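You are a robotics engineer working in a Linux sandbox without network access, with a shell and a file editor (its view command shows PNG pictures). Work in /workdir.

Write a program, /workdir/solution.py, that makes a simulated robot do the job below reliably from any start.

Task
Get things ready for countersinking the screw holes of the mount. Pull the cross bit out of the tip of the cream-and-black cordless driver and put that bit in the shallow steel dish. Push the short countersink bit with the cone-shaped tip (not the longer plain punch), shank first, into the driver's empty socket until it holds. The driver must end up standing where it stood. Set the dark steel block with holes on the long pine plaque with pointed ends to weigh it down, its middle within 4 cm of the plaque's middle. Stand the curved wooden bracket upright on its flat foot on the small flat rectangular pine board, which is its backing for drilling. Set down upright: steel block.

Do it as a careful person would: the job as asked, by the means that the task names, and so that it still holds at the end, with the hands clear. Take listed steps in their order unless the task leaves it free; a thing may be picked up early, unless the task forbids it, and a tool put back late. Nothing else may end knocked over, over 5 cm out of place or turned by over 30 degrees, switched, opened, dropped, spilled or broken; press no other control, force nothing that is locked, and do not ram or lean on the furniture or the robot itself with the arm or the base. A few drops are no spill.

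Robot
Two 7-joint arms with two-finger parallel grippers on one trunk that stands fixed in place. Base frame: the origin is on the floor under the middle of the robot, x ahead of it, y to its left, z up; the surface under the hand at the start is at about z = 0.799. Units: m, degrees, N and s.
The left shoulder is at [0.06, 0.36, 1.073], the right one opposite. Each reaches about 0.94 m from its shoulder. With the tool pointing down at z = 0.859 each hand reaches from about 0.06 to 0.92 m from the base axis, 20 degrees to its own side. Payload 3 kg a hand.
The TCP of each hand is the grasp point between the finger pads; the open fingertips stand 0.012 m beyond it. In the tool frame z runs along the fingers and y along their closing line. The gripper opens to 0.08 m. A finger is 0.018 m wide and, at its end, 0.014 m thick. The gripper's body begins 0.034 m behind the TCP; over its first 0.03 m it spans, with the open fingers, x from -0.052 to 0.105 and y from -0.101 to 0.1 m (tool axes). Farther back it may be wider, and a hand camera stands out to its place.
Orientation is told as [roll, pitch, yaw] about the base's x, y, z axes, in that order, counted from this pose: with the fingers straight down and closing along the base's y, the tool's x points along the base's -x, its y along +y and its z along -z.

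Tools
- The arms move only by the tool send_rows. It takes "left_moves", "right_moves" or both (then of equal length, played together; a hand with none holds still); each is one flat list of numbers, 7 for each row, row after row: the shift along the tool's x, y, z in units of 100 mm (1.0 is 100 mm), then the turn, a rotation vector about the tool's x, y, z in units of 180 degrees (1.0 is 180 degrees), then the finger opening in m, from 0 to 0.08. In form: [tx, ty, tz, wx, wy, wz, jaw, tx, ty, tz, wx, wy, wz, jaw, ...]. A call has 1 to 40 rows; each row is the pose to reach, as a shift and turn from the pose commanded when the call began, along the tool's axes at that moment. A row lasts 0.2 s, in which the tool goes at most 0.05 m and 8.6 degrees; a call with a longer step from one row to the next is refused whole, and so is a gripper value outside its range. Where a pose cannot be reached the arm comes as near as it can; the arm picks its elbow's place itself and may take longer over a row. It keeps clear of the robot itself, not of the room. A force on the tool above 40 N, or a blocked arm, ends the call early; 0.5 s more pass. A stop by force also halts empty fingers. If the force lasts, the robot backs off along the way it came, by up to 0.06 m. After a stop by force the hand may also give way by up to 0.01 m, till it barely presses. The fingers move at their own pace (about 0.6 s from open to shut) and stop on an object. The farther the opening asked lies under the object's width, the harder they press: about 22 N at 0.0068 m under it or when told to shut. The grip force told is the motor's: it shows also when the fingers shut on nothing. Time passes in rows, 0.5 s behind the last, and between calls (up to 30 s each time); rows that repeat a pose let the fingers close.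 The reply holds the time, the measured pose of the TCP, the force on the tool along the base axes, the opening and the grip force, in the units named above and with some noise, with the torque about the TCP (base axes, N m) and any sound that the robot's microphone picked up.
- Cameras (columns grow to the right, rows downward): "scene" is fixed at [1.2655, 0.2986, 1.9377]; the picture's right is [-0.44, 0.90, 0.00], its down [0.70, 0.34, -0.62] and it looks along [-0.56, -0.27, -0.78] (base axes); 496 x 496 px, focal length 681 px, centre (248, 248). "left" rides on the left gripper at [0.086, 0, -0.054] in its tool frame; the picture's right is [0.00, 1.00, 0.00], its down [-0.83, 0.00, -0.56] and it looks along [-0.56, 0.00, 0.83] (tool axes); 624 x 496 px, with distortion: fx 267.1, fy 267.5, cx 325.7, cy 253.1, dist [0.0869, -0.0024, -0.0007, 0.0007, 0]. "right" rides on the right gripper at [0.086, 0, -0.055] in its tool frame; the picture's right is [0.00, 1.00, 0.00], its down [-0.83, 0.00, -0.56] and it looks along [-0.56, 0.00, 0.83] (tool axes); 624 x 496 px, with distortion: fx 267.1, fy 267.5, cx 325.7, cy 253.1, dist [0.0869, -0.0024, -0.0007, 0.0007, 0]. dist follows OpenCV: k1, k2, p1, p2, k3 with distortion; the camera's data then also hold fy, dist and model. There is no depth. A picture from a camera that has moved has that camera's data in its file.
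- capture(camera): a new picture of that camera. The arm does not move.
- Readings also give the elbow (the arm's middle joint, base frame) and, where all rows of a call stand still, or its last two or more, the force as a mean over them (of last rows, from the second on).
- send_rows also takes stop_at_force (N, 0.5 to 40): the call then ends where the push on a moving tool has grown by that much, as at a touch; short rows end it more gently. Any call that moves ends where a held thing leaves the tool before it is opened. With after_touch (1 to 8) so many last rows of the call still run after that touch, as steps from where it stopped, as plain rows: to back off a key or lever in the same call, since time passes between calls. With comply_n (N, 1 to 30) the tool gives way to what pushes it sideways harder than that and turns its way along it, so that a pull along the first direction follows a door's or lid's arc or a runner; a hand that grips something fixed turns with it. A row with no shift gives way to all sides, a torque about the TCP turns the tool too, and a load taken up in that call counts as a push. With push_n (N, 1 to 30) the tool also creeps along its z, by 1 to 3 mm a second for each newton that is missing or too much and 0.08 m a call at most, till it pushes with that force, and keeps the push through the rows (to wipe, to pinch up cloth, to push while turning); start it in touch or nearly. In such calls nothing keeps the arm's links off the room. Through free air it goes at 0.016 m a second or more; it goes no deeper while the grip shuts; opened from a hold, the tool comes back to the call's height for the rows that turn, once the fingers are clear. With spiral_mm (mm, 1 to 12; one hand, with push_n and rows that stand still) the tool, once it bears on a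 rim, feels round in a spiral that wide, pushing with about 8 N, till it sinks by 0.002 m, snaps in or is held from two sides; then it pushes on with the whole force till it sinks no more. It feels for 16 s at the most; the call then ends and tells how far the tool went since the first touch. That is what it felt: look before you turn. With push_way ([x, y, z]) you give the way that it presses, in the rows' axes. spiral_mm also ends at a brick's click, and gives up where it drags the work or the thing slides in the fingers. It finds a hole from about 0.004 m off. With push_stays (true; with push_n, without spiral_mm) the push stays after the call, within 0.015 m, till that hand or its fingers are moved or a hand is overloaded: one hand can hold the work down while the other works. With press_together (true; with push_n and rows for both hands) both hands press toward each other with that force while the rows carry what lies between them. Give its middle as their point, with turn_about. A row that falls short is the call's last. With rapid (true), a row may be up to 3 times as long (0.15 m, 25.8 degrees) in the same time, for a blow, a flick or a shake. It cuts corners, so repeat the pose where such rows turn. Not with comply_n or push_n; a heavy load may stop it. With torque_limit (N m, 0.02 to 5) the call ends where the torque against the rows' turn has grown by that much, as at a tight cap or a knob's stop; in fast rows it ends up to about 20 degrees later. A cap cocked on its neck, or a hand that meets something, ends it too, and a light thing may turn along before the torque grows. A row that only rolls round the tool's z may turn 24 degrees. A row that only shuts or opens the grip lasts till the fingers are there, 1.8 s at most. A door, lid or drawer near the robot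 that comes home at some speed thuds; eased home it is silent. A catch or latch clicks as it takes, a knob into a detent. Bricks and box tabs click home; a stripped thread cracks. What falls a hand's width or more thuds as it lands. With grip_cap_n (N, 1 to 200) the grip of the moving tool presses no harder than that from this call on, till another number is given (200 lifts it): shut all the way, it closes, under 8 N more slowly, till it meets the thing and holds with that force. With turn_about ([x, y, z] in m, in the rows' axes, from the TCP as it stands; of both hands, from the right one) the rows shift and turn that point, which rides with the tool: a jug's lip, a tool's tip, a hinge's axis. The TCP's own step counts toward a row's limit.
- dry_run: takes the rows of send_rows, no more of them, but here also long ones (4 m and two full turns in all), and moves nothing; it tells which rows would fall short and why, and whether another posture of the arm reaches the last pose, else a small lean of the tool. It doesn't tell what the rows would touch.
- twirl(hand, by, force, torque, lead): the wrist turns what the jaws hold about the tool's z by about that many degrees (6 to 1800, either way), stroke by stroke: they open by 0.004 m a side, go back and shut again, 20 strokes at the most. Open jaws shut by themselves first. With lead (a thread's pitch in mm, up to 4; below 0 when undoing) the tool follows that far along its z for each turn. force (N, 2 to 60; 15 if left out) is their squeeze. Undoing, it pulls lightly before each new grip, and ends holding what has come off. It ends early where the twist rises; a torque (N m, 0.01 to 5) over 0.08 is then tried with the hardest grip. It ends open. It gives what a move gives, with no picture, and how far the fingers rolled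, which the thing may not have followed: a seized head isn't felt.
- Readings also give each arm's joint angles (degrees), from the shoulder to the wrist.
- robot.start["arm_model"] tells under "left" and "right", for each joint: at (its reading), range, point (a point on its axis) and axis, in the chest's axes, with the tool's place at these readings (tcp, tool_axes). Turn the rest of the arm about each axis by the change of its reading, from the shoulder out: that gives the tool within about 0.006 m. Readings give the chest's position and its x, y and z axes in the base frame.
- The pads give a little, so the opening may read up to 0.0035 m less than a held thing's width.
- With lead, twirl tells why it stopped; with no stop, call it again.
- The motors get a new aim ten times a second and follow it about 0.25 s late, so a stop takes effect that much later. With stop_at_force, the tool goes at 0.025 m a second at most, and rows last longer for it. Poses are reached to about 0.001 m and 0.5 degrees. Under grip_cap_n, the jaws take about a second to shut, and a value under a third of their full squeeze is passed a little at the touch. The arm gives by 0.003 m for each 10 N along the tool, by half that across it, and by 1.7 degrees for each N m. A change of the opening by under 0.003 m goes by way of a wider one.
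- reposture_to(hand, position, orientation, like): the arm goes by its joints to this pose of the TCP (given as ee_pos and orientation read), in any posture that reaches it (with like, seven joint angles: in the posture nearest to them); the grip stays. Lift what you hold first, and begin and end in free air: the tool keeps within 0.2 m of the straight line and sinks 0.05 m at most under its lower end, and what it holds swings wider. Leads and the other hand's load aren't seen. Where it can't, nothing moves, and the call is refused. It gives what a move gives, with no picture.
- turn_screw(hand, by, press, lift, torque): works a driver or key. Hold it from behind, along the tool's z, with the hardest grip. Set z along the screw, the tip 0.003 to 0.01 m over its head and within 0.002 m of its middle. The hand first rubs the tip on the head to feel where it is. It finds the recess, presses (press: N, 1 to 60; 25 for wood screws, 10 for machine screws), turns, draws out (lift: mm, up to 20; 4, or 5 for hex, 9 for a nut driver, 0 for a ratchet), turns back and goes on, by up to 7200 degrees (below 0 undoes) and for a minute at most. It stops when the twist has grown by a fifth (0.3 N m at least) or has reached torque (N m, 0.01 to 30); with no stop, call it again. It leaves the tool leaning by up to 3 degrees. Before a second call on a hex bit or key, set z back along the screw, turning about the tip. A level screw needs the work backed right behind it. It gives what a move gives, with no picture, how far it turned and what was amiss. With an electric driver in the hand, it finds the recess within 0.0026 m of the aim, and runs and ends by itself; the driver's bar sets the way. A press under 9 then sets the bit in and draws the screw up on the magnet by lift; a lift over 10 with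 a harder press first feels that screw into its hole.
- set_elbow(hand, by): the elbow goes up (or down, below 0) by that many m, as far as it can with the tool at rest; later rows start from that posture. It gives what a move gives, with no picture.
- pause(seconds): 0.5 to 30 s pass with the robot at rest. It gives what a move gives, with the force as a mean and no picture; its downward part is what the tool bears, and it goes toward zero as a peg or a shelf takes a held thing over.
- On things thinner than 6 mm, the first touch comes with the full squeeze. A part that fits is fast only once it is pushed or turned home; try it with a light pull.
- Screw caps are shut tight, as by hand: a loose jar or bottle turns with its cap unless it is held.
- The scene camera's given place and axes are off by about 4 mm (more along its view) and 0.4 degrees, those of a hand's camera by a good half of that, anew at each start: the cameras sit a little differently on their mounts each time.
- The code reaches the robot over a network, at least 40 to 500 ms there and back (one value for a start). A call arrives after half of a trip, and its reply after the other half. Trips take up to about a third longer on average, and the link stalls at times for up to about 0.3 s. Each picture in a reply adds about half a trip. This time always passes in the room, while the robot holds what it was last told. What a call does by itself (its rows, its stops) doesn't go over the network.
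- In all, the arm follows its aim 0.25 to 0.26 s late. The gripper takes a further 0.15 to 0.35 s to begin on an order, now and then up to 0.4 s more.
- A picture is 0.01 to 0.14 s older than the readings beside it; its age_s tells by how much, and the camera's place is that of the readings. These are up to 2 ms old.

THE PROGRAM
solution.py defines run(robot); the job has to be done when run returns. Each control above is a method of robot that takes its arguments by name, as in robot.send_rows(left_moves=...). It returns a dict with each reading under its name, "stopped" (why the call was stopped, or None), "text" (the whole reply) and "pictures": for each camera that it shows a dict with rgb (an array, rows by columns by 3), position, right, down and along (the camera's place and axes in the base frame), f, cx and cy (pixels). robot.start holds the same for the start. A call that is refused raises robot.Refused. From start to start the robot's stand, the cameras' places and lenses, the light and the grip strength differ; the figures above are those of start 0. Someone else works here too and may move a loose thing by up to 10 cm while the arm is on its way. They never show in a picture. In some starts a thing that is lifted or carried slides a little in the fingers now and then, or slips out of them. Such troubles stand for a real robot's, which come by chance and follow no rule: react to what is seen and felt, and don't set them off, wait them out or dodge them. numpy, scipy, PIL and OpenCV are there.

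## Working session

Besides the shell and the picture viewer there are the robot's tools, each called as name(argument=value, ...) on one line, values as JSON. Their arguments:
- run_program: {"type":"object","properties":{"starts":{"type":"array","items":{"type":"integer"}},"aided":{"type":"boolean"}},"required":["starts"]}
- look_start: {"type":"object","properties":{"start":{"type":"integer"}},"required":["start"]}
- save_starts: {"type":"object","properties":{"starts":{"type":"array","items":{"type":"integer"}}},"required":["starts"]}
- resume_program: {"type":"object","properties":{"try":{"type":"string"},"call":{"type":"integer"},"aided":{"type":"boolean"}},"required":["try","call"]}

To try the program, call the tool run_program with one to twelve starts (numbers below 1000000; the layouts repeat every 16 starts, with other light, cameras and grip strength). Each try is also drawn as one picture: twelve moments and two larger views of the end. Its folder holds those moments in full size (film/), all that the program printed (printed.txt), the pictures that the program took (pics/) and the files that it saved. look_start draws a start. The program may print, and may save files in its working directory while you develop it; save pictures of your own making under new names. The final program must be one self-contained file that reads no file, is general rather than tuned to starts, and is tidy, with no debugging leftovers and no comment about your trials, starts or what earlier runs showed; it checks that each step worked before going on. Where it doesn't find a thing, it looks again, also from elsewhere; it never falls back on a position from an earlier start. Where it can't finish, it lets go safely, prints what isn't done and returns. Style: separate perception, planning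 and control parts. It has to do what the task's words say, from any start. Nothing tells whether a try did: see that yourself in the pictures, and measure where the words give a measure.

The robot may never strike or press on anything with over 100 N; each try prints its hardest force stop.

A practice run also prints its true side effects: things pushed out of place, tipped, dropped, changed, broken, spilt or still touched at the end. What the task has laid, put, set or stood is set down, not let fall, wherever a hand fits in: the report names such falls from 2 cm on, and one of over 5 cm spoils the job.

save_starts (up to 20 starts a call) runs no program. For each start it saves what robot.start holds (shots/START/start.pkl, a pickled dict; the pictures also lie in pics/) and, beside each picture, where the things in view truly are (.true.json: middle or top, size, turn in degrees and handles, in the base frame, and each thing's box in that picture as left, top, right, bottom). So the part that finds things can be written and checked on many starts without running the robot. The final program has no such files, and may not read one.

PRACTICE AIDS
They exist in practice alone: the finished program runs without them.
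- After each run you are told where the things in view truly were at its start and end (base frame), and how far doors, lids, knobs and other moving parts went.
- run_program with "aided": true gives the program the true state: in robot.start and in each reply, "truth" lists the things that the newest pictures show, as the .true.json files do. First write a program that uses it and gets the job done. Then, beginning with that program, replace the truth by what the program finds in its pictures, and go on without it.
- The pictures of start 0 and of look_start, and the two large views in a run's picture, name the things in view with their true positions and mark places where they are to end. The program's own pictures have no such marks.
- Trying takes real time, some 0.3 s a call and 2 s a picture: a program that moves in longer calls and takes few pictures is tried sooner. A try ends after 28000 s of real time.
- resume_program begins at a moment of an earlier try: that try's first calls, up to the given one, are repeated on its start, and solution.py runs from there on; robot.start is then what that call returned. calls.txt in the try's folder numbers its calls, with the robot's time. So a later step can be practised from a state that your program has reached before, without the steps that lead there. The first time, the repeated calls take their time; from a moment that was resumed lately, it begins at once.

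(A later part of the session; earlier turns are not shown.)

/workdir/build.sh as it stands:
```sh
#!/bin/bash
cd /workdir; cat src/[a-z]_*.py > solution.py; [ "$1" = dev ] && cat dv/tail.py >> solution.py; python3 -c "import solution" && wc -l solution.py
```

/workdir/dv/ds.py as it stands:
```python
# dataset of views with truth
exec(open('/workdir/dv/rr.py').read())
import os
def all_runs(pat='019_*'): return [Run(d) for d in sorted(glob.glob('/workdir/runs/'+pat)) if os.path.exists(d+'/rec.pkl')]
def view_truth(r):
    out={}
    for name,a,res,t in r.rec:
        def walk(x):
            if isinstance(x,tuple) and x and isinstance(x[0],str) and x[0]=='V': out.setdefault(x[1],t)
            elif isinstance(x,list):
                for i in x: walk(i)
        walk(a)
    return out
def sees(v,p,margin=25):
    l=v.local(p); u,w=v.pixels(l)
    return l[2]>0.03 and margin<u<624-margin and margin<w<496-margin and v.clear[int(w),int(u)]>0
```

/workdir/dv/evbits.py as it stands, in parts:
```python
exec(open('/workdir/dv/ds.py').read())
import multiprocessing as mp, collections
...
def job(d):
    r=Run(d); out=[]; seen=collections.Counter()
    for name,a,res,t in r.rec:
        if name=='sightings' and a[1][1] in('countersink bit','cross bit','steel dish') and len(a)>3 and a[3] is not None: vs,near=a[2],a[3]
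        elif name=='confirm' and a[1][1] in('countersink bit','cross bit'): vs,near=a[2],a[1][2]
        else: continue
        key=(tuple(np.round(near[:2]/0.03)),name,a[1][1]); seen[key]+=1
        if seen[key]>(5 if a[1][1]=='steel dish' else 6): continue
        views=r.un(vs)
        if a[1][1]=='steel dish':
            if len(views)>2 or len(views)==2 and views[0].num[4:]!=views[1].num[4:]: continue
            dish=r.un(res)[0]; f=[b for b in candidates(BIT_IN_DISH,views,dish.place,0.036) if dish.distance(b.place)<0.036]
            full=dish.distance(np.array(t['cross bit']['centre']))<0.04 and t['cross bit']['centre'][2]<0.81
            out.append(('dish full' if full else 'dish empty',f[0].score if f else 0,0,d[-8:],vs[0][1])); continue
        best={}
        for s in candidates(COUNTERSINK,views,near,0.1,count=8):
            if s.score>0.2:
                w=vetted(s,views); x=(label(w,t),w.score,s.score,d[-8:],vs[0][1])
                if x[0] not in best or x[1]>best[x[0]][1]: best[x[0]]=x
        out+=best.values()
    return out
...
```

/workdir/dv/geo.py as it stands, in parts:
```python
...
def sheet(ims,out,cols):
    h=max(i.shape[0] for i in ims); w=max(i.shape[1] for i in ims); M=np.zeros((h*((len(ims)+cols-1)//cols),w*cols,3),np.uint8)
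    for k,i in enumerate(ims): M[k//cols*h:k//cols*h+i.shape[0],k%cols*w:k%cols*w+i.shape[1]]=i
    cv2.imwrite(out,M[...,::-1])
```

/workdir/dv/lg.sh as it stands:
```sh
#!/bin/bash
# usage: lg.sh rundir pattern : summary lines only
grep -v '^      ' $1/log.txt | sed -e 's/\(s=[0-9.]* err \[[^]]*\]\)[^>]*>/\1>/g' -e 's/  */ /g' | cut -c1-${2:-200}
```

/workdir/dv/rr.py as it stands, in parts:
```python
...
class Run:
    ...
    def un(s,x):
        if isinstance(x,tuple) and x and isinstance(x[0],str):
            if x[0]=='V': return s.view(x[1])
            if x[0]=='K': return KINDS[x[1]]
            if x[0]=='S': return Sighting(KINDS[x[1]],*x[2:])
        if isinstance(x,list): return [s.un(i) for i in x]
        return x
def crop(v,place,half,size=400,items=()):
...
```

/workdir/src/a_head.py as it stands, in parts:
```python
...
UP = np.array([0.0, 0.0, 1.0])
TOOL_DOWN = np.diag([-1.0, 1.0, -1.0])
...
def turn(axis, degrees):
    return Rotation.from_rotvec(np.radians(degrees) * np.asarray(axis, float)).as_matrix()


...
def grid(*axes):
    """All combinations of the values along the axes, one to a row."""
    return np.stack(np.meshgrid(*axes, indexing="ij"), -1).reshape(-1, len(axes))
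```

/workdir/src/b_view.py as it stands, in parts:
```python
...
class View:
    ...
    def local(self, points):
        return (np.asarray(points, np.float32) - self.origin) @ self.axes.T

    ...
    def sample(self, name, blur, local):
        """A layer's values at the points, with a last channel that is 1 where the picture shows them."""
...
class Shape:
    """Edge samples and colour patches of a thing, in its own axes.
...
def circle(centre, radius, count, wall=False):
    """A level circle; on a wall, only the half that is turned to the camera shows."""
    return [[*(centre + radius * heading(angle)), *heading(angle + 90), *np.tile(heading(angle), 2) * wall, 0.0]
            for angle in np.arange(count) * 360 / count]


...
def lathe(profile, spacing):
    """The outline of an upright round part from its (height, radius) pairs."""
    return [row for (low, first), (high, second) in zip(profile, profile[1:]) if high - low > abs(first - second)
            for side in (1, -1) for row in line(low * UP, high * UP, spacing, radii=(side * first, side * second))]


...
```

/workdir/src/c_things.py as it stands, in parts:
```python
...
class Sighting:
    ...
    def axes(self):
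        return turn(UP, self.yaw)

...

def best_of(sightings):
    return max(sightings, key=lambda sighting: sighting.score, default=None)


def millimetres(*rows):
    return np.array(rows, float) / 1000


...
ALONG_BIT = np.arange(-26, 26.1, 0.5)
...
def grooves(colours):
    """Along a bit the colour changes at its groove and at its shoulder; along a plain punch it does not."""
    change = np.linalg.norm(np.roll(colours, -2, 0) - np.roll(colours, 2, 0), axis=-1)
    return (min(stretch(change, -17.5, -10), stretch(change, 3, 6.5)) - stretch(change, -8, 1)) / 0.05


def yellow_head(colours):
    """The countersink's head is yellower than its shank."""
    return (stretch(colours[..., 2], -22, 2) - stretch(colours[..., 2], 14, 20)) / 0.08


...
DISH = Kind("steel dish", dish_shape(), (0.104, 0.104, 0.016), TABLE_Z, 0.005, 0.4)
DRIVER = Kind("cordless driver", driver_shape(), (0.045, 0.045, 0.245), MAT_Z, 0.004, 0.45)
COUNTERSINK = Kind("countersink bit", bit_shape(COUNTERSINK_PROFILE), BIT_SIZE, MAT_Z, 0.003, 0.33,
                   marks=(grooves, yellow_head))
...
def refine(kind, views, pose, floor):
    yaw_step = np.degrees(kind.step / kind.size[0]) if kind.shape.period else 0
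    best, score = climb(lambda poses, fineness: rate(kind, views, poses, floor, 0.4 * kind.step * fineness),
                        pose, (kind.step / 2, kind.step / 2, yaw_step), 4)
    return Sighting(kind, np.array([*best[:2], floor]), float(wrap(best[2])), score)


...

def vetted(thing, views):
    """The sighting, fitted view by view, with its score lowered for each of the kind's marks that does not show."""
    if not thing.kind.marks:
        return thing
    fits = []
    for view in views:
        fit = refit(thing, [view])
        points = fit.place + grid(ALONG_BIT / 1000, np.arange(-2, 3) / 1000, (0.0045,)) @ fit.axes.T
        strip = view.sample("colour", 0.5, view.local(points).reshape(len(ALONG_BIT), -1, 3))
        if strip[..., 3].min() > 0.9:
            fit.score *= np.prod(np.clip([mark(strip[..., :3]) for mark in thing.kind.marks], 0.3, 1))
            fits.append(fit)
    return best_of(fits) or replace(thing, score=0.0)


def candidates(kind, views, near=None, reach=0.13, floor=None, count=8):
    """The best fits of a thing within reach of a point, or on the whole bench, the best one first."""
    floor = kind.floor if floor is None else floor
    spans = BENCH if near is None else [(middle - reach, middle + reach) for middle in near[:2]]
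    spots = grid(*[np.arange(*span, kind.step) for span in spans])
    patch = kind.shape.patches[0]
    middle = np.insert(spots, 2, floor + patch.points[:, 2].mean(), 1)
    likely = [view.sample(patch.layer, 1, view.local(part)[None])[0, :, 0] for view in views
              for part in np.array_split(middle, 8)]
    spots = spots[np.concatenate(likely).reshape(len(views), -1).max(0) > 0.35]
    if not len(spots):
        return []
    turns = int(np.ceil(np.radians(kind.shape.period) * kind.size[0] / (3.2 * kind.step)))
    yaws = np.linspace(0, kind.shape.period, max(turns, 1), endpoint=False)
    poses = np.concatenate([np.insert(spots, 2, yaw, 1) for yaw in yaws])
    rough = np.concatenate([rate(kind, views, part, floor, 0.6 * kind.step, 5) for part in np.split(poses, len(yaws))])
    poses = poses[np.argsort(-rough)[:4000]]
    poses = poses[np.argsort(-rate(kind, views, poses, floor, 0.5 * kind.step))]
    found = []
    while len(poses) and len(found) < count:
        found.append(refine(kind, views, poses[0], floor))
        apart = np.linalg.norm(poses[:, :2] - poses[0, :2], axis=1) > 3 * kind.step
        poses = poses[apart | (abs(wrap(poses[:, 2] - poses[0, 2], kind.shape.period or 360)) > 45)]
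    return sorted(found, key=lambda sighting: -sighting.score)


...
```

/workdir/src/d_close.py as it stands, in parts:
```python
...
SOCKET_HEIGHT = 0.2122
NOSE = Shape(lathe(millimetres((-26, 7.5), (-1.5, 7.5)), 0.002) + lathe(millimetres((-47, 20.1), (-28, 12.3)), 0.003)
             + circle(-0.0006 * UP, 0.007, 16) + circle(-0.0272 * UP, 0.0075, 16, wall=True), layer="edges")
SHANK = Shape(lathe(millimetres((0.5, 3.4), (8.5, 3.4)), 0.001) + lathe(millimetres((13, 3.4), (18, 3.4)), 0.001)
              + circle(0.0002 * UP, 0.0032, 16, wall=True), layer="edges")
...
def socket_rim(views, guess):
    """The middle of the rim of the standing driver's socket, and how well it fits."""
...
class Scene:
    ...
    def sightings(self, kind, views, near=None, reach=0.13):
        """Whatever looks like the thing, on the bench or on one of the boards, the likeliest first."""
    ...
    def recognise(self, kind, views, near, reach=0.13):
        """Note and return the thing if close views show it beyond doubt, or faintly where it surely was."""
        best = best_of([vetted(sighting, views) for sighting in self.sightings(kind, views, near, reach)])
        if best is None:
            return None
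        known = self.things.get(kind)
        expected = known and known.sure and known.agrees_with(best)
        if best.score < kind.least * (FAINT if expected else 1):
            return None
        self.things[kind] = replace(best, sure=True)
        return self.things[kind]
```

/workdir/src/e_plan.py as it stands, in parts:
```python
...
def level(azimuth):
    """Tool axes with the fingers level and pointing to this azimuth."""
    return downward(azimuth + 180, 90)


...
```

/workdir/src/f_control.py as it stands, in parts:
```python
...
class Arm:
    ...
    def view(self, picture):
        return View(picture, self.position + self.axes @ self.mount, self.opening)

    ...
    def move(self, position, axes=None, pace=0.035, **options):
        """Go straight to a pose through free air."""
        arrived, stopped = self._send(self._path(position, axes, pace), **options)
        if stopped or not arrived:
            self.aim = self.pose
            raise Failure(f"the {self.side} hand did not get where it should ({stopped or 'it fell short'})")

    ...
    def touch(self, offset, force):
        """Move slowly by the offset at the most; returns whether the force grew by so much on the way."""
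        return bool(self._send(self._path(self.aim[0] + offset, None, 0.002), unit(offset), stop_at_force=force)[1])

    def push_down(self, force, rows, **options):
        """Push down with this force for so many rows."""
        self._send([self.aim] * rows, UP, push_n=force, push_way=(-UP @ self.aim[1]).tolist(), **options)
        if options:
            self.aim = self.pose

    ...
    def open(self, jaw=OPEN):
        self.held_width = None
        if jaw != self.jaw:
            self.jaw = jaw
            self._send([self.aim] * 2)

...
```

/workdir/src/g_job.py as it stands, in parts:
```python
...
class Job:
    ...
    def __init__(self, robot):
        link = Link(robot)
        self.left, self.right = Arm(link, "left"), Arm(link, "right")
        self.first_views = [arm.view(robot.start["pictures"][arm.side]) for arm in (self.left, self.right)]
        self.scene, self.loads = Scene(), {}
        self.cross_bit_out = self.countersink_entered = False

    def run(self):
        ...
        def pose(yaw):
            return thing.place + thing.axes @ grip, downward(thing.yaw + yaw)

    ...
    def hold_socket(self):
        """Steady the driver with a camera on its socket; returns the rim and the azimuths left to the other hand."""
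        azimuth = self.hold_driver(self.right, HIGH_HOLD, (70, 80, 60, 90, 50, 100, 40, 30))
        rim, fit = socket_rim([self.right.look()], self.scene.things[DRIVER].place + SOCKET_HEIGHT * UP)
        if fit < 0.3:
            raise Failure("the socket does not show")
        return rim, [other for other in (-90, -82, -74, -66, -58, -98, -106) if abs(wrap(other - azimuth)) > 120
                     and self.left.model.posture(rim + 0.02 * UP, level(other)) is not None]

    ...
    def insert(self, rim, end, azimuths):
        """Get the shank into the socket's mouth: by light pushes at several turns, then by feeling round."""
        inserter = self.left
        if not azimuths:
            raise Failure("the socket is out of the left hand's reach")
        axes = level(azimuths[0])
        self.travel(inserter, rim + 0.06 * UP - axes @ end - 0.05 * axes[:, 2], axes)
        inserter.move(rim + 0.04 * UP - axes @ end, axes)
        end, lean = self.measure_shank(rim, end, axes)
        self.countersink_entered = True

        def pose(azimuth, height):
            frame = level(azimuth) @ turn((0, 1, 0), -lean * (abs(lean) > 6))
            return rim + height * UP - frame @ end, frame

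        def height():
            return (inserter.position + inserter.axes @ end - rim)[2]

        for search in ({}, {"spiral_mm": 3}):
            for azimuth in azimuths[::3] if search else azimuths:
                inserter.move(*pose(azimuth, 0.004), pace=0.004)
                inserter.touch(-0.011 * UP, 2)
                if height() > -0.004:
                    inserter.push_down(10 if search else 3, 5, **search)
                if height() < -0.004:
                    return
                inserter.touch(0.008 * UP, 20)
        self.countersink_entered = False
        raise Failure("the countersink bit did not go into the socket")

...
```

```bash
cd /workdir && cat > dv/ins.py <<'E'
import sys,re,glob
for d in sorted(glob.glob('/workdir/runs/'+sys.argv[1])):
    L=open(d+'/log.txt').read().split('\n'); print('==',d[-11:]); seq=None
    for l in L:
        if 'socket_rim' in l: print('  rim',re.sub(r' +',' ',l.split(' ',5)[-1])[:110])
        if 'shank_in_hand' in l: print('  shank',re.sub(r' +',' ',l.split(']] ')[-1])[:120]); seq=[]
        if seq is not None and "'push_n'" in l:
            m=re.search(r'l \[(.*?)\]',l); z=float(m.group(1).split(',')[2]); seq.append(('S' if 'spiral' in l else 'p')+f'{z*1000-1014.2:.0f}')
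        if seq is not None and ('is_anchored' in l or 'Trouble' in l): print('  ',' '.join(seq),l[-50:]); seq=[] if 'False' in l else None
E
python3 dv/ins.py '020_*'; dv/lg.sh runs/020_start19 210 | grep -i "countersink" | head -24
```

```text
== 020_start16
  rim [V041_right] [ 0.7003 -0.1695 1.0142] -> [[ 0.6999 -0.1702 1.0142], 0.3578] (0.0s)
  rim [V113_right] [ 0.7 -0.1702 1.0142] -> [[ 0.7003 -0.1687 1.0142], 0.5028] (0.1s)
  shank [-0.0299 0. 0.0088] -> [[-0.0279 0.001 0.0086], -2.5, 0.5383] (0.3s)
   p28 p28 p28 p28 p28 p28 p28 S10 p10 [176 334.2]   is_anchored left 3 -> True (13.9s)
== 020_start18
  rim [V042_right] [ 0.6503 -0.17 1.0142] -> [[ 0.6513 -0.1699 1.0142], 0.3312] (0.0s)
  rim [V114_right] [ 0.6498 -0.1705 1.0142] -> [[ 0.6498 -0.1687 1.0142], 0.4237] (0.1s)
  shank [-0.0298 0. 0.0088] -> [[-0.0279 0.0003 0.0094], -5.25, 0.4358] (0.3s)
   p29 p29 p29 p29 p24 p29 p28 S10 p10 [177 283.1]   is_anchored left 3 -> True (8.4s)
== 020_start19
  rim [V042_right] [ 0.7 -0.169 1.0142] -> [[ 0.6999 -0.1709 1.0142], 0.402] (0.0s)
  rim [V186_right] [ 0.6993 -0.1712 1.0142] -> [[ 0.6999 -0.1682 1.0142], 0.4696] (0.0s)
  shank [-0.0304 0. 0.0088] -> [[-0.0274 0.0003 0.0091], -4.25, 0.5067] (0.2s)
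   p28 p28 p28 p28 p28 p28 p28 S10 p10 [249 447.4]   is_anchored left 3 -> True (12.0s)
== 020_start28
  rim [V042_right] [ 0.65 -0.1185 1.0142] -> [[ 0.6504 -0.1202 1.0142], 0.3446] (0.0s)
  rim [V114_right] [ 0.6495 -0.1212 1.0142] -> [[ 0.6506 -0.1186 1.0142], 0.452] (0.0s)
  shank [-0.0296 0. 0.0088] -> [[-0.0261 -0.0001 0.0091], -2, 0.5041] (0.2s)
   p27 p27 p27 p27 p27 p27 p27 S26 S25 S25 t: the countersink bit did not go into the socket.
  rim [V231_right] [ 0.649 -0.1225 1.0142] -> [[ 0.6504 -0.1194 1.0142], 0.4882] (0.0s)
  shank [-0.0303 0. 0.0088] -> [[-0.026 0.0004 0.0086], -2.75, 0.5046] (0.3s)
   p27 p27 p27 p27 p27 p26 p27 S9 p8 [297 589.5]   is_anchored left 3 -> False (17.7s)
   p19 [307 605.1]   is_anchored left 3 -> True (9.9s)
== 020_start37
  rim [V042_right] [ 0.649 -0.1692 1.0142] -> [[ 0.649 -0.1704 1.0142], 0.3841] (0.0s)
  rim [V114_right] [ 0.6498 -0.1702 1.0142] -> [[ 0.65 -0.1701 1.0142], 0.5094] (0.1s)
  shank [-0.0305 0. 0.0088] -> [[-0.0285 0.0004 0.009 ], -2, 0.5415] (0.3s)
   p29 p29 p29 p29 p29 p29 p29 S11 p10 [177 321.5]   is_anchored left 3 -> True (13.6s)
== 020_start42
  rim [V042_right] [ 0.6498 -0.1197 1.0142] -> [[ 0.6496 -0.1204 1.0142], 0.3298] (0.0s)
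  rim [V114_right] [ 0.6498 -0.122 1.0142] -> [[ 0.6511 -0.1191 1.0142], 0.4027] (0.1s)
  shank [-0.0299 0. 0.0088] -> [[-0.026 0.0005 0.0099], -0.75, 0.3938] (0.3s)
   p27 p27 p27 p27 p27 p27 p27 S9 p9 [177 283.2]   is_anchored left 3 -> True (9.6s)
[86 168.2] > locate countersink bit left
[90 176.3] sightings countersink bit [V090_left] -> [<countersink bit [0.7243 0.0551 0.802 ] 109 s=0.67 err [ 2.3 -2.9]>, <countersink bit [0.7209 0.0607 0.802 ] -69 s=0.55 err [-1.1 2.7]>, <countersink bit [ 0
[97 187.9] recognise countersink bit [V094_left, V097_left] [0.7243 0.0551 0.802 ] -> None (2.5s)
[103 197.2] recognise countersink bit [V100_left, V103_left] [ 0.4948 -0.0616 0.802 ] -> None (1.0s)
[107 205.8] sightings countersink bit [V107_left] -> [<countersink bit [0.7266 0.0524 0.802 ] 110 s=0.61 err [ 4.6 -5.6]>, <countersink bit [0.7245 0.0549 0.802 ] -69 s=0.52 err [ 2.5 -3.1]>, <countersink bit [
[115 216.6] recognise countersink bit [V111_left, V115_left] [0.3938 0.3339 0.802 ] -> None (1.3s)
[119 224.8] sightings countersink bit [V119_left] -> [<countersink bit [ 0.4939 -0.0599 0.802 ] -56 s=0.58 err [-228.1 -117.9]>, <countersink bit [0.7211 0.0568 0.802 ] 107 s=0.56 err [-0.9 -1.2]>, <countersink
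[122 230.1] sightings countersink bit [V122_left] -> [<countersink bit [ 0.8363 -0.2219 0.802 ] 85 s=0.54 err [ 114.3 -279.9]>, <countersink bit [0.7211 0.0599 0.802 ] -73 s=0.50 err [-0.9 1.9]>, <countersink b
[129 242.2] recognise countersink bit [V126_left, V129_left] [ 0.8363 -0.2219 0.802 ] -> None (1.4s)
[136 255.0] recognise countersink bit [V133_left, V136_left] [0.8102 0.3523 0.802 ] -> None (1.2s)
[143 265.4] sightings countersink bit [V143_left] -> [<countersink bit [0.7245 0.0517 0.802 ] 109 s=0.54 err [ 2.5 -6.3]>, <countersink bit [0.7224 0.0554 0.802 ] -76 s=0.51 err [ 0.4 -2.6]>, <countersink bit [
[146 271.9] sightings countersink bit [V146_left] -> [<countersink bit [0.7206 0.0586 0.802 ] -71 s=0.59 err [-1.4 0.6]>, <countersink bit [0.7234 0.0485 0.802 ] 117 s=0.49 err [ 1.4 -9.5]>, <countersink bit [0
Trouble while trying to push the countersink bit into the socket: the countersink bit is nowhere to be seen.
[158 297.0] > locate countersink bit left
[162 306.3] sightings countersink bit [V162_left] -> [<countersink bit [0.7239 0.0545 0.802 ] 109 s=0.65 err [ 1.9 -3.5]>, <countersink bit [0.7215 0.0613 0.802 ] -67 s=0.56 err [-0.5 3.3]>, <countersink bit [ 
[169 316.8] recognise countersink bit [V166_left, V169_left] [0.7239 0.0545 0.802 ] -> <countersink bit [0.7231 0.0565 0.802 ] 107 s=0.35 err [ 1.1 -1.5]> (1.1s)
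[186 341.5] > pick_bit left <countersink bit [0.7231 0.0565 0.802 ] 107 s=0.35 err [ 1.1 -1.5]> [180]
[186 341.5] > reach_over left <countersink bit [0.7231 0.0565 0.802 ] 107 s=0.35 err [ 1.1 -1.5]> [0.006 0. 0.012] [180] 0.024
[191 349.5] recognise countersink bit [V191_left] [0.7231 0.0565 0.802 ] 0.06 -> <countersink bit [0.7229 0.0563 0.802 ] 110 s=0.49 err [ 0.9 -1.7]> (0.3s)
```

```bash
cd /workdir && cat > /tmp/a.py <<'E'
exec(open('/workdir/dv/ds.py').read())
import re
for r in all_runs('020_*')+all_runs('019_start1'):
    L=open(r.d+'/log.txt').read().split('\n')
    rims=[(res,t) for n,a,res,t in r.rec if n=='socket_rim']; sh=[(a,res,t) for n,a,res,t in r.rec if n=='shank_in_hand']
    rim=rims[-1][0][0]; T=np.array(rims[-1][1]['cordless driver']['centre']); a,res,t=sh[-1]; end=res[0]
    i=max(k for k,l in enumerate(L) if 'spiral_mm' in l)
    def pos(l): return np.array(eval(re.search(r'l (\[.*?\])',l).group(1))),np.array(eval(re.search(r'F(\[.*?\])',l).group(1)))
    p,F=pos(L[i]); A=level(-90); aim=rim-A@end
    ori=eval(re.search(r'l \[.*?\] (\[.*?\])',L[i]).group(1)); R=Rotation.from_euler('xyz',ori,degrees=True).as_matrix()@TOOL_DOWN
    print(r.d[-7:],'rim err',np.round((rim-T)[:2]*1e3,1),'aim-final',np.round((aim-p)[:2]*1e3,1),'F',F,'true end(y,z)',np.round(((T-p)@A)[1:]*1e3,1),'est',np.round(end[1:]*1e3,1),'rot',np.round(np.degrees(Rotation.from_matrix(A.T@R).as_rotvec()),1),'tilt',t['countersink bit'].get('tilt'), 'lean',res[1])
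    print('      ',L[i][L[i].index("'spiral_mm': 3}")+16:][:230])
E
python3 /tmp/a.py; grep "spiral_mm" runs/020_start28/log.txt | head -3 | sed 's/ q\[.*\] {.*}//' | cut -c1-330
```

```text
start16 rim err [0.3 1.3] aim-final [1.5 1.7] F [1.3 0.5 1.3] true end(y,z) [-0.2  8.2] est [1.  8.6] rot [0.  0.3 0.3] tilt 1 lean -2.5
       stopped in row 5 (left hand): it sank and bears again, or is held from two sides; the commanded pose is now the measured one ['the left tool went since the first touch: [-0.0016, -0.0018, -0.0181]', 'heard: snap']
start18 rim err [0.8 0.3] aim-final [1.6 1.7] F [0.7 0.6 1.6] true end(y,z) [-0.5  8. ] est [0.2 9.4] rot [0.1 0.3 0.7] tilt 0 lean -5.25
       stopped in row 5 (left hand): it sank and bears again, or is held from two sides; the commanded pose is now the measured one ['the left tool went since the first touch: [0.0001, -0.0008, -0.0181]', 'heard: snap']
start19 rim err [-0.1  1.8] aim-final [0.9 1.3] F [ 0.4 -0.9  0.9] true end(y,z) [-0.7  9.5] est [0.2 9. ] rot [0.1 0.5 0.3] tilt 1 lean -4.25
       stopped in row 5 (left hand): it sank and bears again, or is held from two sides; the commanded pose is now the measured one ['the left tool went since the first touch: [-0.0008, -0.0006, -0.018]', 'heard: snap']
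start28 rim err [0.4 1.6] aim-final [1.5 1.6] F [ 0.4 -1.   1.2] true end(y,z) [-0.7  8.6] est [0.4 8.6] rot [0.  0.5 0.4] tilt 1 lean -2.75
       stopped in row 5 (left hand): it sank and bears again, or is held from two sides; the commanded pose is now the measured one ['the left tool went since the first touch: [-0.0019, -0.0009, -0.0178]']
start37 rim err [ 0.  -0.1] aim-final [0.8 1.1] F [0.4 1.5 1.2] true end(y,z) [-0.4  7.8] est [0.4 9. ] rot [0.  0.2 0.2] tilt 0 lean -2.0
       stopped in row 5 (left hand): it sank and bears again, or is held from two sides; the commanded pose is now the measured one ['the left tool went since the first touch: [-0.0004, -0.0014, -0.018]', 'heard: snap']
start42 rim err [1.1 1.9] aim-final [1.7 2.5] F [0.4 0.9 1.3] true end(y,z) [-0.1  9.2] est [0.5 9.9] rot [-0.1  0.6  0.3] tilt 0 lean -0.75
       stopped in row 5 (left hand): it sank and bears again, or is held from two sides; the commanded pose is now the measured one ['the left tool went since the first touch: [-0.0022, -0.001, -0.018]']
_start1 rim err [1.2 1.6] aim-final [0.9 1.8] F [-0.3 -0.8  0.7] true end(y,z) [0.5 8.6] est [0.2 8.9] rot [-0.5  0.9 -0.3] tilt 1 lean -4.0
       stopped in row 5 (left hand): it sank and bears again, or is held from two sides; the commanded pose is now the measured one ['the left tool went since the first touch: [-0.0012, 0.0003, -0.0182]', 'heard: snap']
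      170 send l [0.6515, -0.1105, 1.0399] [-164.8, 89.7, -73.6] F[-3.4, 2.8, 7.5] o=0.0056  ['the left tool went since the first touch: [0.0008, -0.0013, -0.0012]']
      174 send l [0.6451, -0.111, 1.0391] [-111.9, 89.6, 0.4] F[4.9, -0.8, 8.6] o=0.0056  ['the left tool went since the first touch: [-0.002, -0.0002, -0.0005]']
      178 send l [0.6505, -0.1078, 1.0391] [-167.1, 89.5, -93.2] F[1.8, -3.4, 7.4] o=0.0056  ['the left tool went since the first touch: [-0.0012, 0.0019, -0.0003]']
```

```bash
cd /workdir && cat > /tmp/a2.py <<'E'
exec(open('/workdir/dv/ds.py').read())
ims=[]
for d in ('020_start16','020_start28','020_start19'):
    r=Run(d); n,a,res,t=[x for x in r.rec if x[0]=='socket_rim'][1]; v=r.un(a[0])[0]; rim=res[0]
    ims.append(crop(v,rim-0.012*UP,0.026,400,[(NOSE,rim,np.eye(3),(255,0,0))]))
    n,a,res,t=[x for x in r.rec if x[0]=='shank_in_hand'][0]
    for v,(p,A) in zip(r.un(a[0]),a[1]):
        e=p+A@res[0]; ims.append(crop(v,e,0.022,400,[(SHANK,e,A@turn((0,1,0),90+res[1]),(255,0,0))]))
sheet(ims,'/workdir/view/a.png',4)
E
python3 /tmp/a2.py
```

```text
(no output)
```

View /workdir/view/a.png

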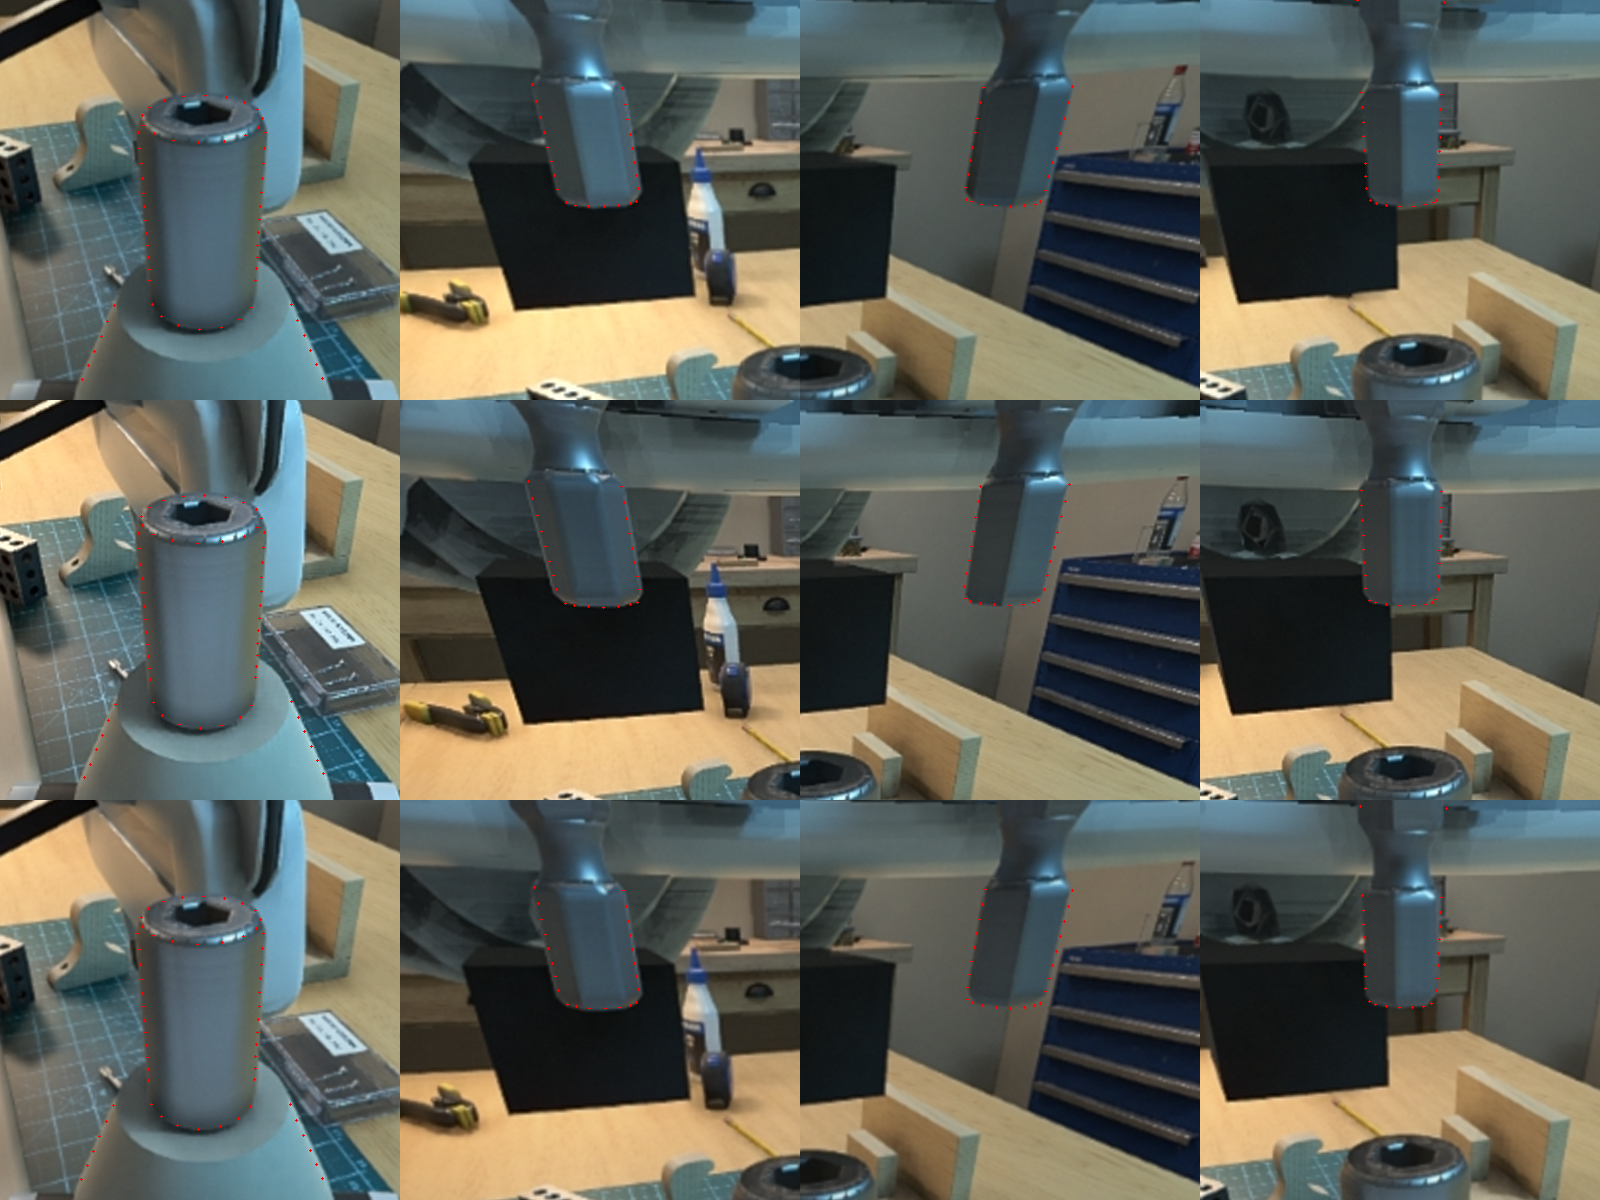

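```bash
cd /workdir && cat > /tmp/a.py <<'E'
exec(open('/workdir/dv/ds.py').read())
import re
C=[];P=[]
for r in all_runs('020_*')+all_runs('019_start1'):
    L=open(r.d+'/log.txt').read().split('\n')
    rims=[(a,res,t) for n,a,res,t in r.rec if n=='socket_rim']
    i=max(k for k,l in enumerate(L) if 'spiral_mm' in l); p=np.array(eval(re.search(r'l (\[.*?\])',L[i]).group(1)))
    C.append((r.un(rims[-1][0][0]),rims[-1][0][1],p+(0,-0.0088,0),np.array(rims[-1][2]['cordless driver']['centre'])))
    P.append((r.un(rims[0][0][0]),rims[0][0][1],np.array(rims[0][2]['cordless driver']['centre'])))
def nose(R,rt,zt,zb,hole,cone):
    e=lathe(millimetres((zb+1,R),(-1.5,R)),0.002)+circle(zt/1000*UP,rt/1000,16)+circle(zb/1000*UP,R/1000,16,wall=True)
    if cone: e+=lathe(millimetres((-47,20.1),(-28,12.3)),0.003)
    if hole: e+=circle(0*UP,0.0036,12)
    return Shape(e,layer='edges')
for args in [(7.5,7,-0.6,-27.2,0,1),(7.5,7,-0.6,-27.2,1,1),(7.5,7,-0.6,-27.2,1,0),(7.5,7,-0.6,-27.8,1,0),(7.5,7.2,-0.3,-27.2,1,0),(7.5,7,0,-27,0,0),(7.5,7,0,-27,1,0),(7.7,7.2,-0.3,-27.2,1,0),(7.7,7.2,0,-26.5,1,0),(7.5,7.0,0,-26.5,1,0),(7.5,7.0,0,-26,1,0)]:
    NOSE=nose(*args); E=[];E2=[]
    for v,g,f,t in C:
        rim,s=socket_rim(v,g); E.append([*((rim-f)@turn(UP,70))[:2]*1e3,s])
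    for v,g,t in P:
        rim,s=socket_rim(v,g); E2.append([*((rim-t)@turn(UP,60))[:2]*1e3,s])
    print(args,'holder',np.round(np.mean(E,0),2),np.round(np.std(E,0),2),'puller',np.round(np.mean(E2,0),2),np.round(np.std(E2,0),2))
r=Run('020_start19'); ims=[]
for n in('094_left','097_left','166_left','169_left'):
    v=r.view(n); s=refine(COUNTERSINK,[v],(0.7225,0.0565,107),0.802)
    pts=s.place+grid(ALONG_BIT/1000,np.arange(-2,3)/1000,(0.0045,))@s.axes.T; st=v.sample('colour',0.5,v.local(pts).reshape(len(ALONG_BIT),-1,3))[...,:3]
    print(n,s.place,round(s.score,2),grooves(st),yellow_head(st)); ims.append(crop(v,s.place,0.035,400,[(COUNTERSINK.shape,s.place,s.axes,(255,0,0))] if n>'1' else []))
sheet(ims,'/workdir/view/a.png',4)
E
python3 /tmp/a.py
```

```text
(7.5, 7, -0.6, -27.2, 0, 1) holder [ 1.63 -0.29  0.47] [0.39 0.32 0.04] puller [-0.4  -0.13  0.35] [0.42 0.21 0.04]
(7.5, 7, -0.6, -27.2, 1, 1) holder [ 1.59 -0.24  0.52] [0.29 0.31 0.03] puller [-0.38  0.06  0.33] [0.52 0.25 0.05]
(7.5, 7, -0.6, -27.2, 1, 0) holder [ 1.56 -0.23  0.55] [0.34 0.31 0.03] puller [-0.38  0.04  0.35] [0.55 0.25 0.05]
(7.5, 7, -0.6, -27.8, 1, 0) holder [ 1.53 -0.21  0.56] [0.29 0.31 0.03] puller [-0.33  0.04  0.35] [0.49 0.24 0.05]
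(7.5, 7.2, -0.3, -27.2, 1, 0) holder [ 1.25 -0.17  0.55] [0.35 0.3  0.02] puller [-0.69  0.07  0.35] [0.57 0.25 0.05]
(7.5, 7, 0, -27, 0, 0) holder [ 0.41 -0.24  0.53] [0.24 0.3  0.03] puller [-1.05 -0.1   0.36] [0.46 0.19 0.04]
(7.5, 7, 0, -27, 1, 0) holder [ 0.97 -0.19  0.55] [0.36 0.32 0.02] puller [-0.88  0.03  0.35] [0.54 0.26 0.05]
(7.7, 7.2, -0.3, -27.2, 1, 0) holder [ 1.36 -0.17  0.57] [0.3  0.29 0.02] puller [-0.76  0.03  0.34] [0.47 0.26 0.05]
(7.7, 7.2, 0, -26.5, 1, 0) holder [ 1.02 -0.15  0.53] [0.35 0.32 0.03] puller [-1.    0.04  0.34] [0.59 0.26 0.05]
(7.5, 7.0, 0, -26.5, 1, 0) holder [ 0.87 -0.22  0.55] [0.29 0.31 0.03] puller [-0.91  0.03  0.35] [0.54 0.26 0.05]
(7.5, 7.0, 0, -26, 1, 0) holder [ 0.79 -0.21  0.54] [0.28 0.31 0.03] puller [-0.95  0.03  0.35] [0.55 0.26 0.05]
094_left [0.7231 0.0561 0.802 ] 0.64 2.4311838 0.35299698
097_left [0.7212 0.0578 0.802 ] 0.69 1.6444771 2.7215374
166_left [0.7231 0.0565 0.802 ] 0.62 2.4098163 0.5956439
169_left [0.721  0.0582 0.802 ] 0.7 1.4942943 2.8028574
```

View /workdir/view/a.png

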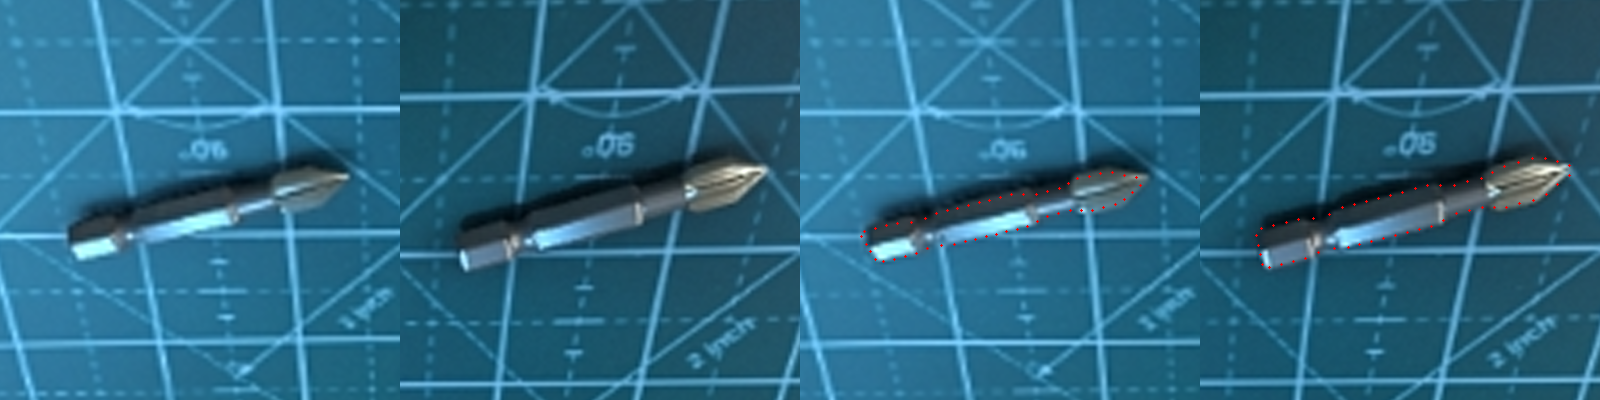

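```bash
cd /workdir && cat > dv/sub.py <<'E'
def sub(p,*pairs):
    p='/workdir/'+(p if '/' in p else 'src/'+p); s=open(p).read()
    for a,b in pairs:
        assert s.count(a)==1,(p,a,s.count(a)); s=s.replace(a,b)
    open(p,'w').write(s)
def cut(p,start,end,new):
    p='/workdir/'+(p if '/' in p else 'src/'+p); s=open(p).read(); assert s.count(start)==1,(start,s.count(start))
    a=s.index(start); b=s.index(end,a+1) if end else len(s); open(p,'w').write(s[:a]+new+s[b:])
E
python3 - <<'E'
exec(open('/workdir/dv/sub.py').read())
cut('c_things.py','def vetted','def candidates(','''def vetted(bit, view):
    """The sighting of a bit with its score lowered for each of its marks that the view does not show."""
    points = bit.place + grid(ALONG_BIT / 1000, np.arange(-2, 3) / 1000, (0.0045,)) @ bit.axes.T
    strip = view.sample("colour", 0.5, view.local(points).reshape(len(ALONG_BIT), -1, 3))
    shares = [mark(strip[..., :3]) * (strip[..., 3].min() > 0.9) for mark in bit.kind.marks]
    return replace(bit, score=float(bit.score * np.prod(np.clip(shares, 0.3, 1))))


''')
sub('c_things.py',('''def best_of(sightings):
    return max(sightings, key=lambda sighting: sighting.score, default=None)


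''',''))
sub('d_close.py',
('''        best = best_of([vetted(sighting, views) for sighting in self.sightings(kind, views, near, reach)])
        if best is None:
            return None
        known = self.things.get(kind)
''','''        if kind.marks:
            found = [vetted(bit, view) for view in views for bit in self.sightings(kind, [view], near, reach)]
        else:
            found = self.sightings(kind, views, near, reach)
        if not found:
            return None
        best, known = max(found, key=lambda sighting: sighting.score), self.things.get(kind)
'''),
('''NOSE = Shape(lathe(millimetres((-26, 7.5), (-1.5, 7.5)), 0.002) + lathe(millimetres((-47, 20.1), (-28, 12.3)), 0.003)
             + circle(-0.0006 * UP, 0.007, 16) + circle(-0.0272 * UP, 0.0075, 16, wall=True), layer="edges")''',
'''NOSE = Shape(lathe(millimetres((-26, 7.5), (-1.5, 7.5)), 0.002) + circle(0 * UP, 0.007, 16)
             + circle(-0.027 * UP, 0.0075, 16, wall=True), layer="edges")'''))
cut('g_job.py','''        for search in ({}, {"spiral_mm": 3}):''','''        self.countersink_entered = False
        raise''','''        for azimuth in azimuths:
            inserter.move(*pose(azimuth, 0.004), pace=0.004)
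            inserter.touch(-0.011 * UP, 2)
            inserter.push_down(10, 5, spiral_mm=3)
            if height() < -0.007:
                return
            inserter.touch(0.008 * UP, 20)
''')
sub('g_job.py',
("(-90, -82, -74, -66, -58, -98, -106)","(-90, -70, -110, -80, -100, -60)"),
("""by light pushes at several turns, then by feeling round.""","""the hand feels for it, at one turn of the hexagon after another."""))
sub('dv/evbits.py',("""        for s in candidates(COUNTERSINK,views,near,0.1,count=8):
            if s.score>0.2:
                w=vetted(s,views);""","""        for s,v in [(s,v) for v in views for s in candidates(COUNTERSINK,[v],near,0.1,count=8)]:
            if s.score>0.2:
                w=vetted(s,v);"""),
("        elif name=='confirm' and a[1][1] in('countersink bit','cross bit'): vs,near=a[2],a[1][2]\n",""),("else 6)","else 20)"))
E
python3 dv/evbits.py '0[12][90]_*' | grep -v dish
```

```text
cross 7 [0.02 0.07 0.22 0.31 0.34] raw [0.23 0.29 0.41] ('9_start7', '076_right') ('9_start2', '076_right')
cs 23 [0.45 0.46 0.66 0.7  0.71] raw [0.45 0.67 0.71] ('_start37', '119_left') ('_start12', '433_left')
csflip 23 [0.04 0.04 0.05 0.05 0.14] raw [0.41 0.49 0.59] ('_start42', '094_left') ('_start19', '094_left')
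nearbit 32 [0.03 0.03 0.07 0.09 0.11] raw [0.23 0.37 0.58] ('9_start3', '145_right') ('_start37', '119_left')
other 34 [0.02 0.03 0.06 0.22 0.3 ] raw [0.21 0.31 0.41] ('_start42', '119_left') ('9_start4', '087_right')
punch 4 [0.03 0.05 0.11 0.15 0.15] raw [0.21 0.28 0.45] ('_start12', '172_right') ('_start19', '100_left')
[(0.45, '_start37', '119_left'), (0.46, '_start28', '119_left'), (0.46, '_start16', '118_left'), (0.47, '_start42', '119_left'), (0.47, '_start18', '119_left')]
```

```bash
cd /workdir && sed -i 's/BIT_SIZE, MAT_Z, 0.003, 0.33,$/BIT_SIZE, MAT_Z, 0.003, 0.38,/' src/c_things.py && grep -n "0.38" src/c_things.py && ./build.sh dev
```

```text
156:COUNTERSINK = Kind("countersink bit", bit_shape(COUNTERSINK_PROFILE), BIT_SIZE, MAT_Z, 0.003, 0.38,
1441 solution.py
```

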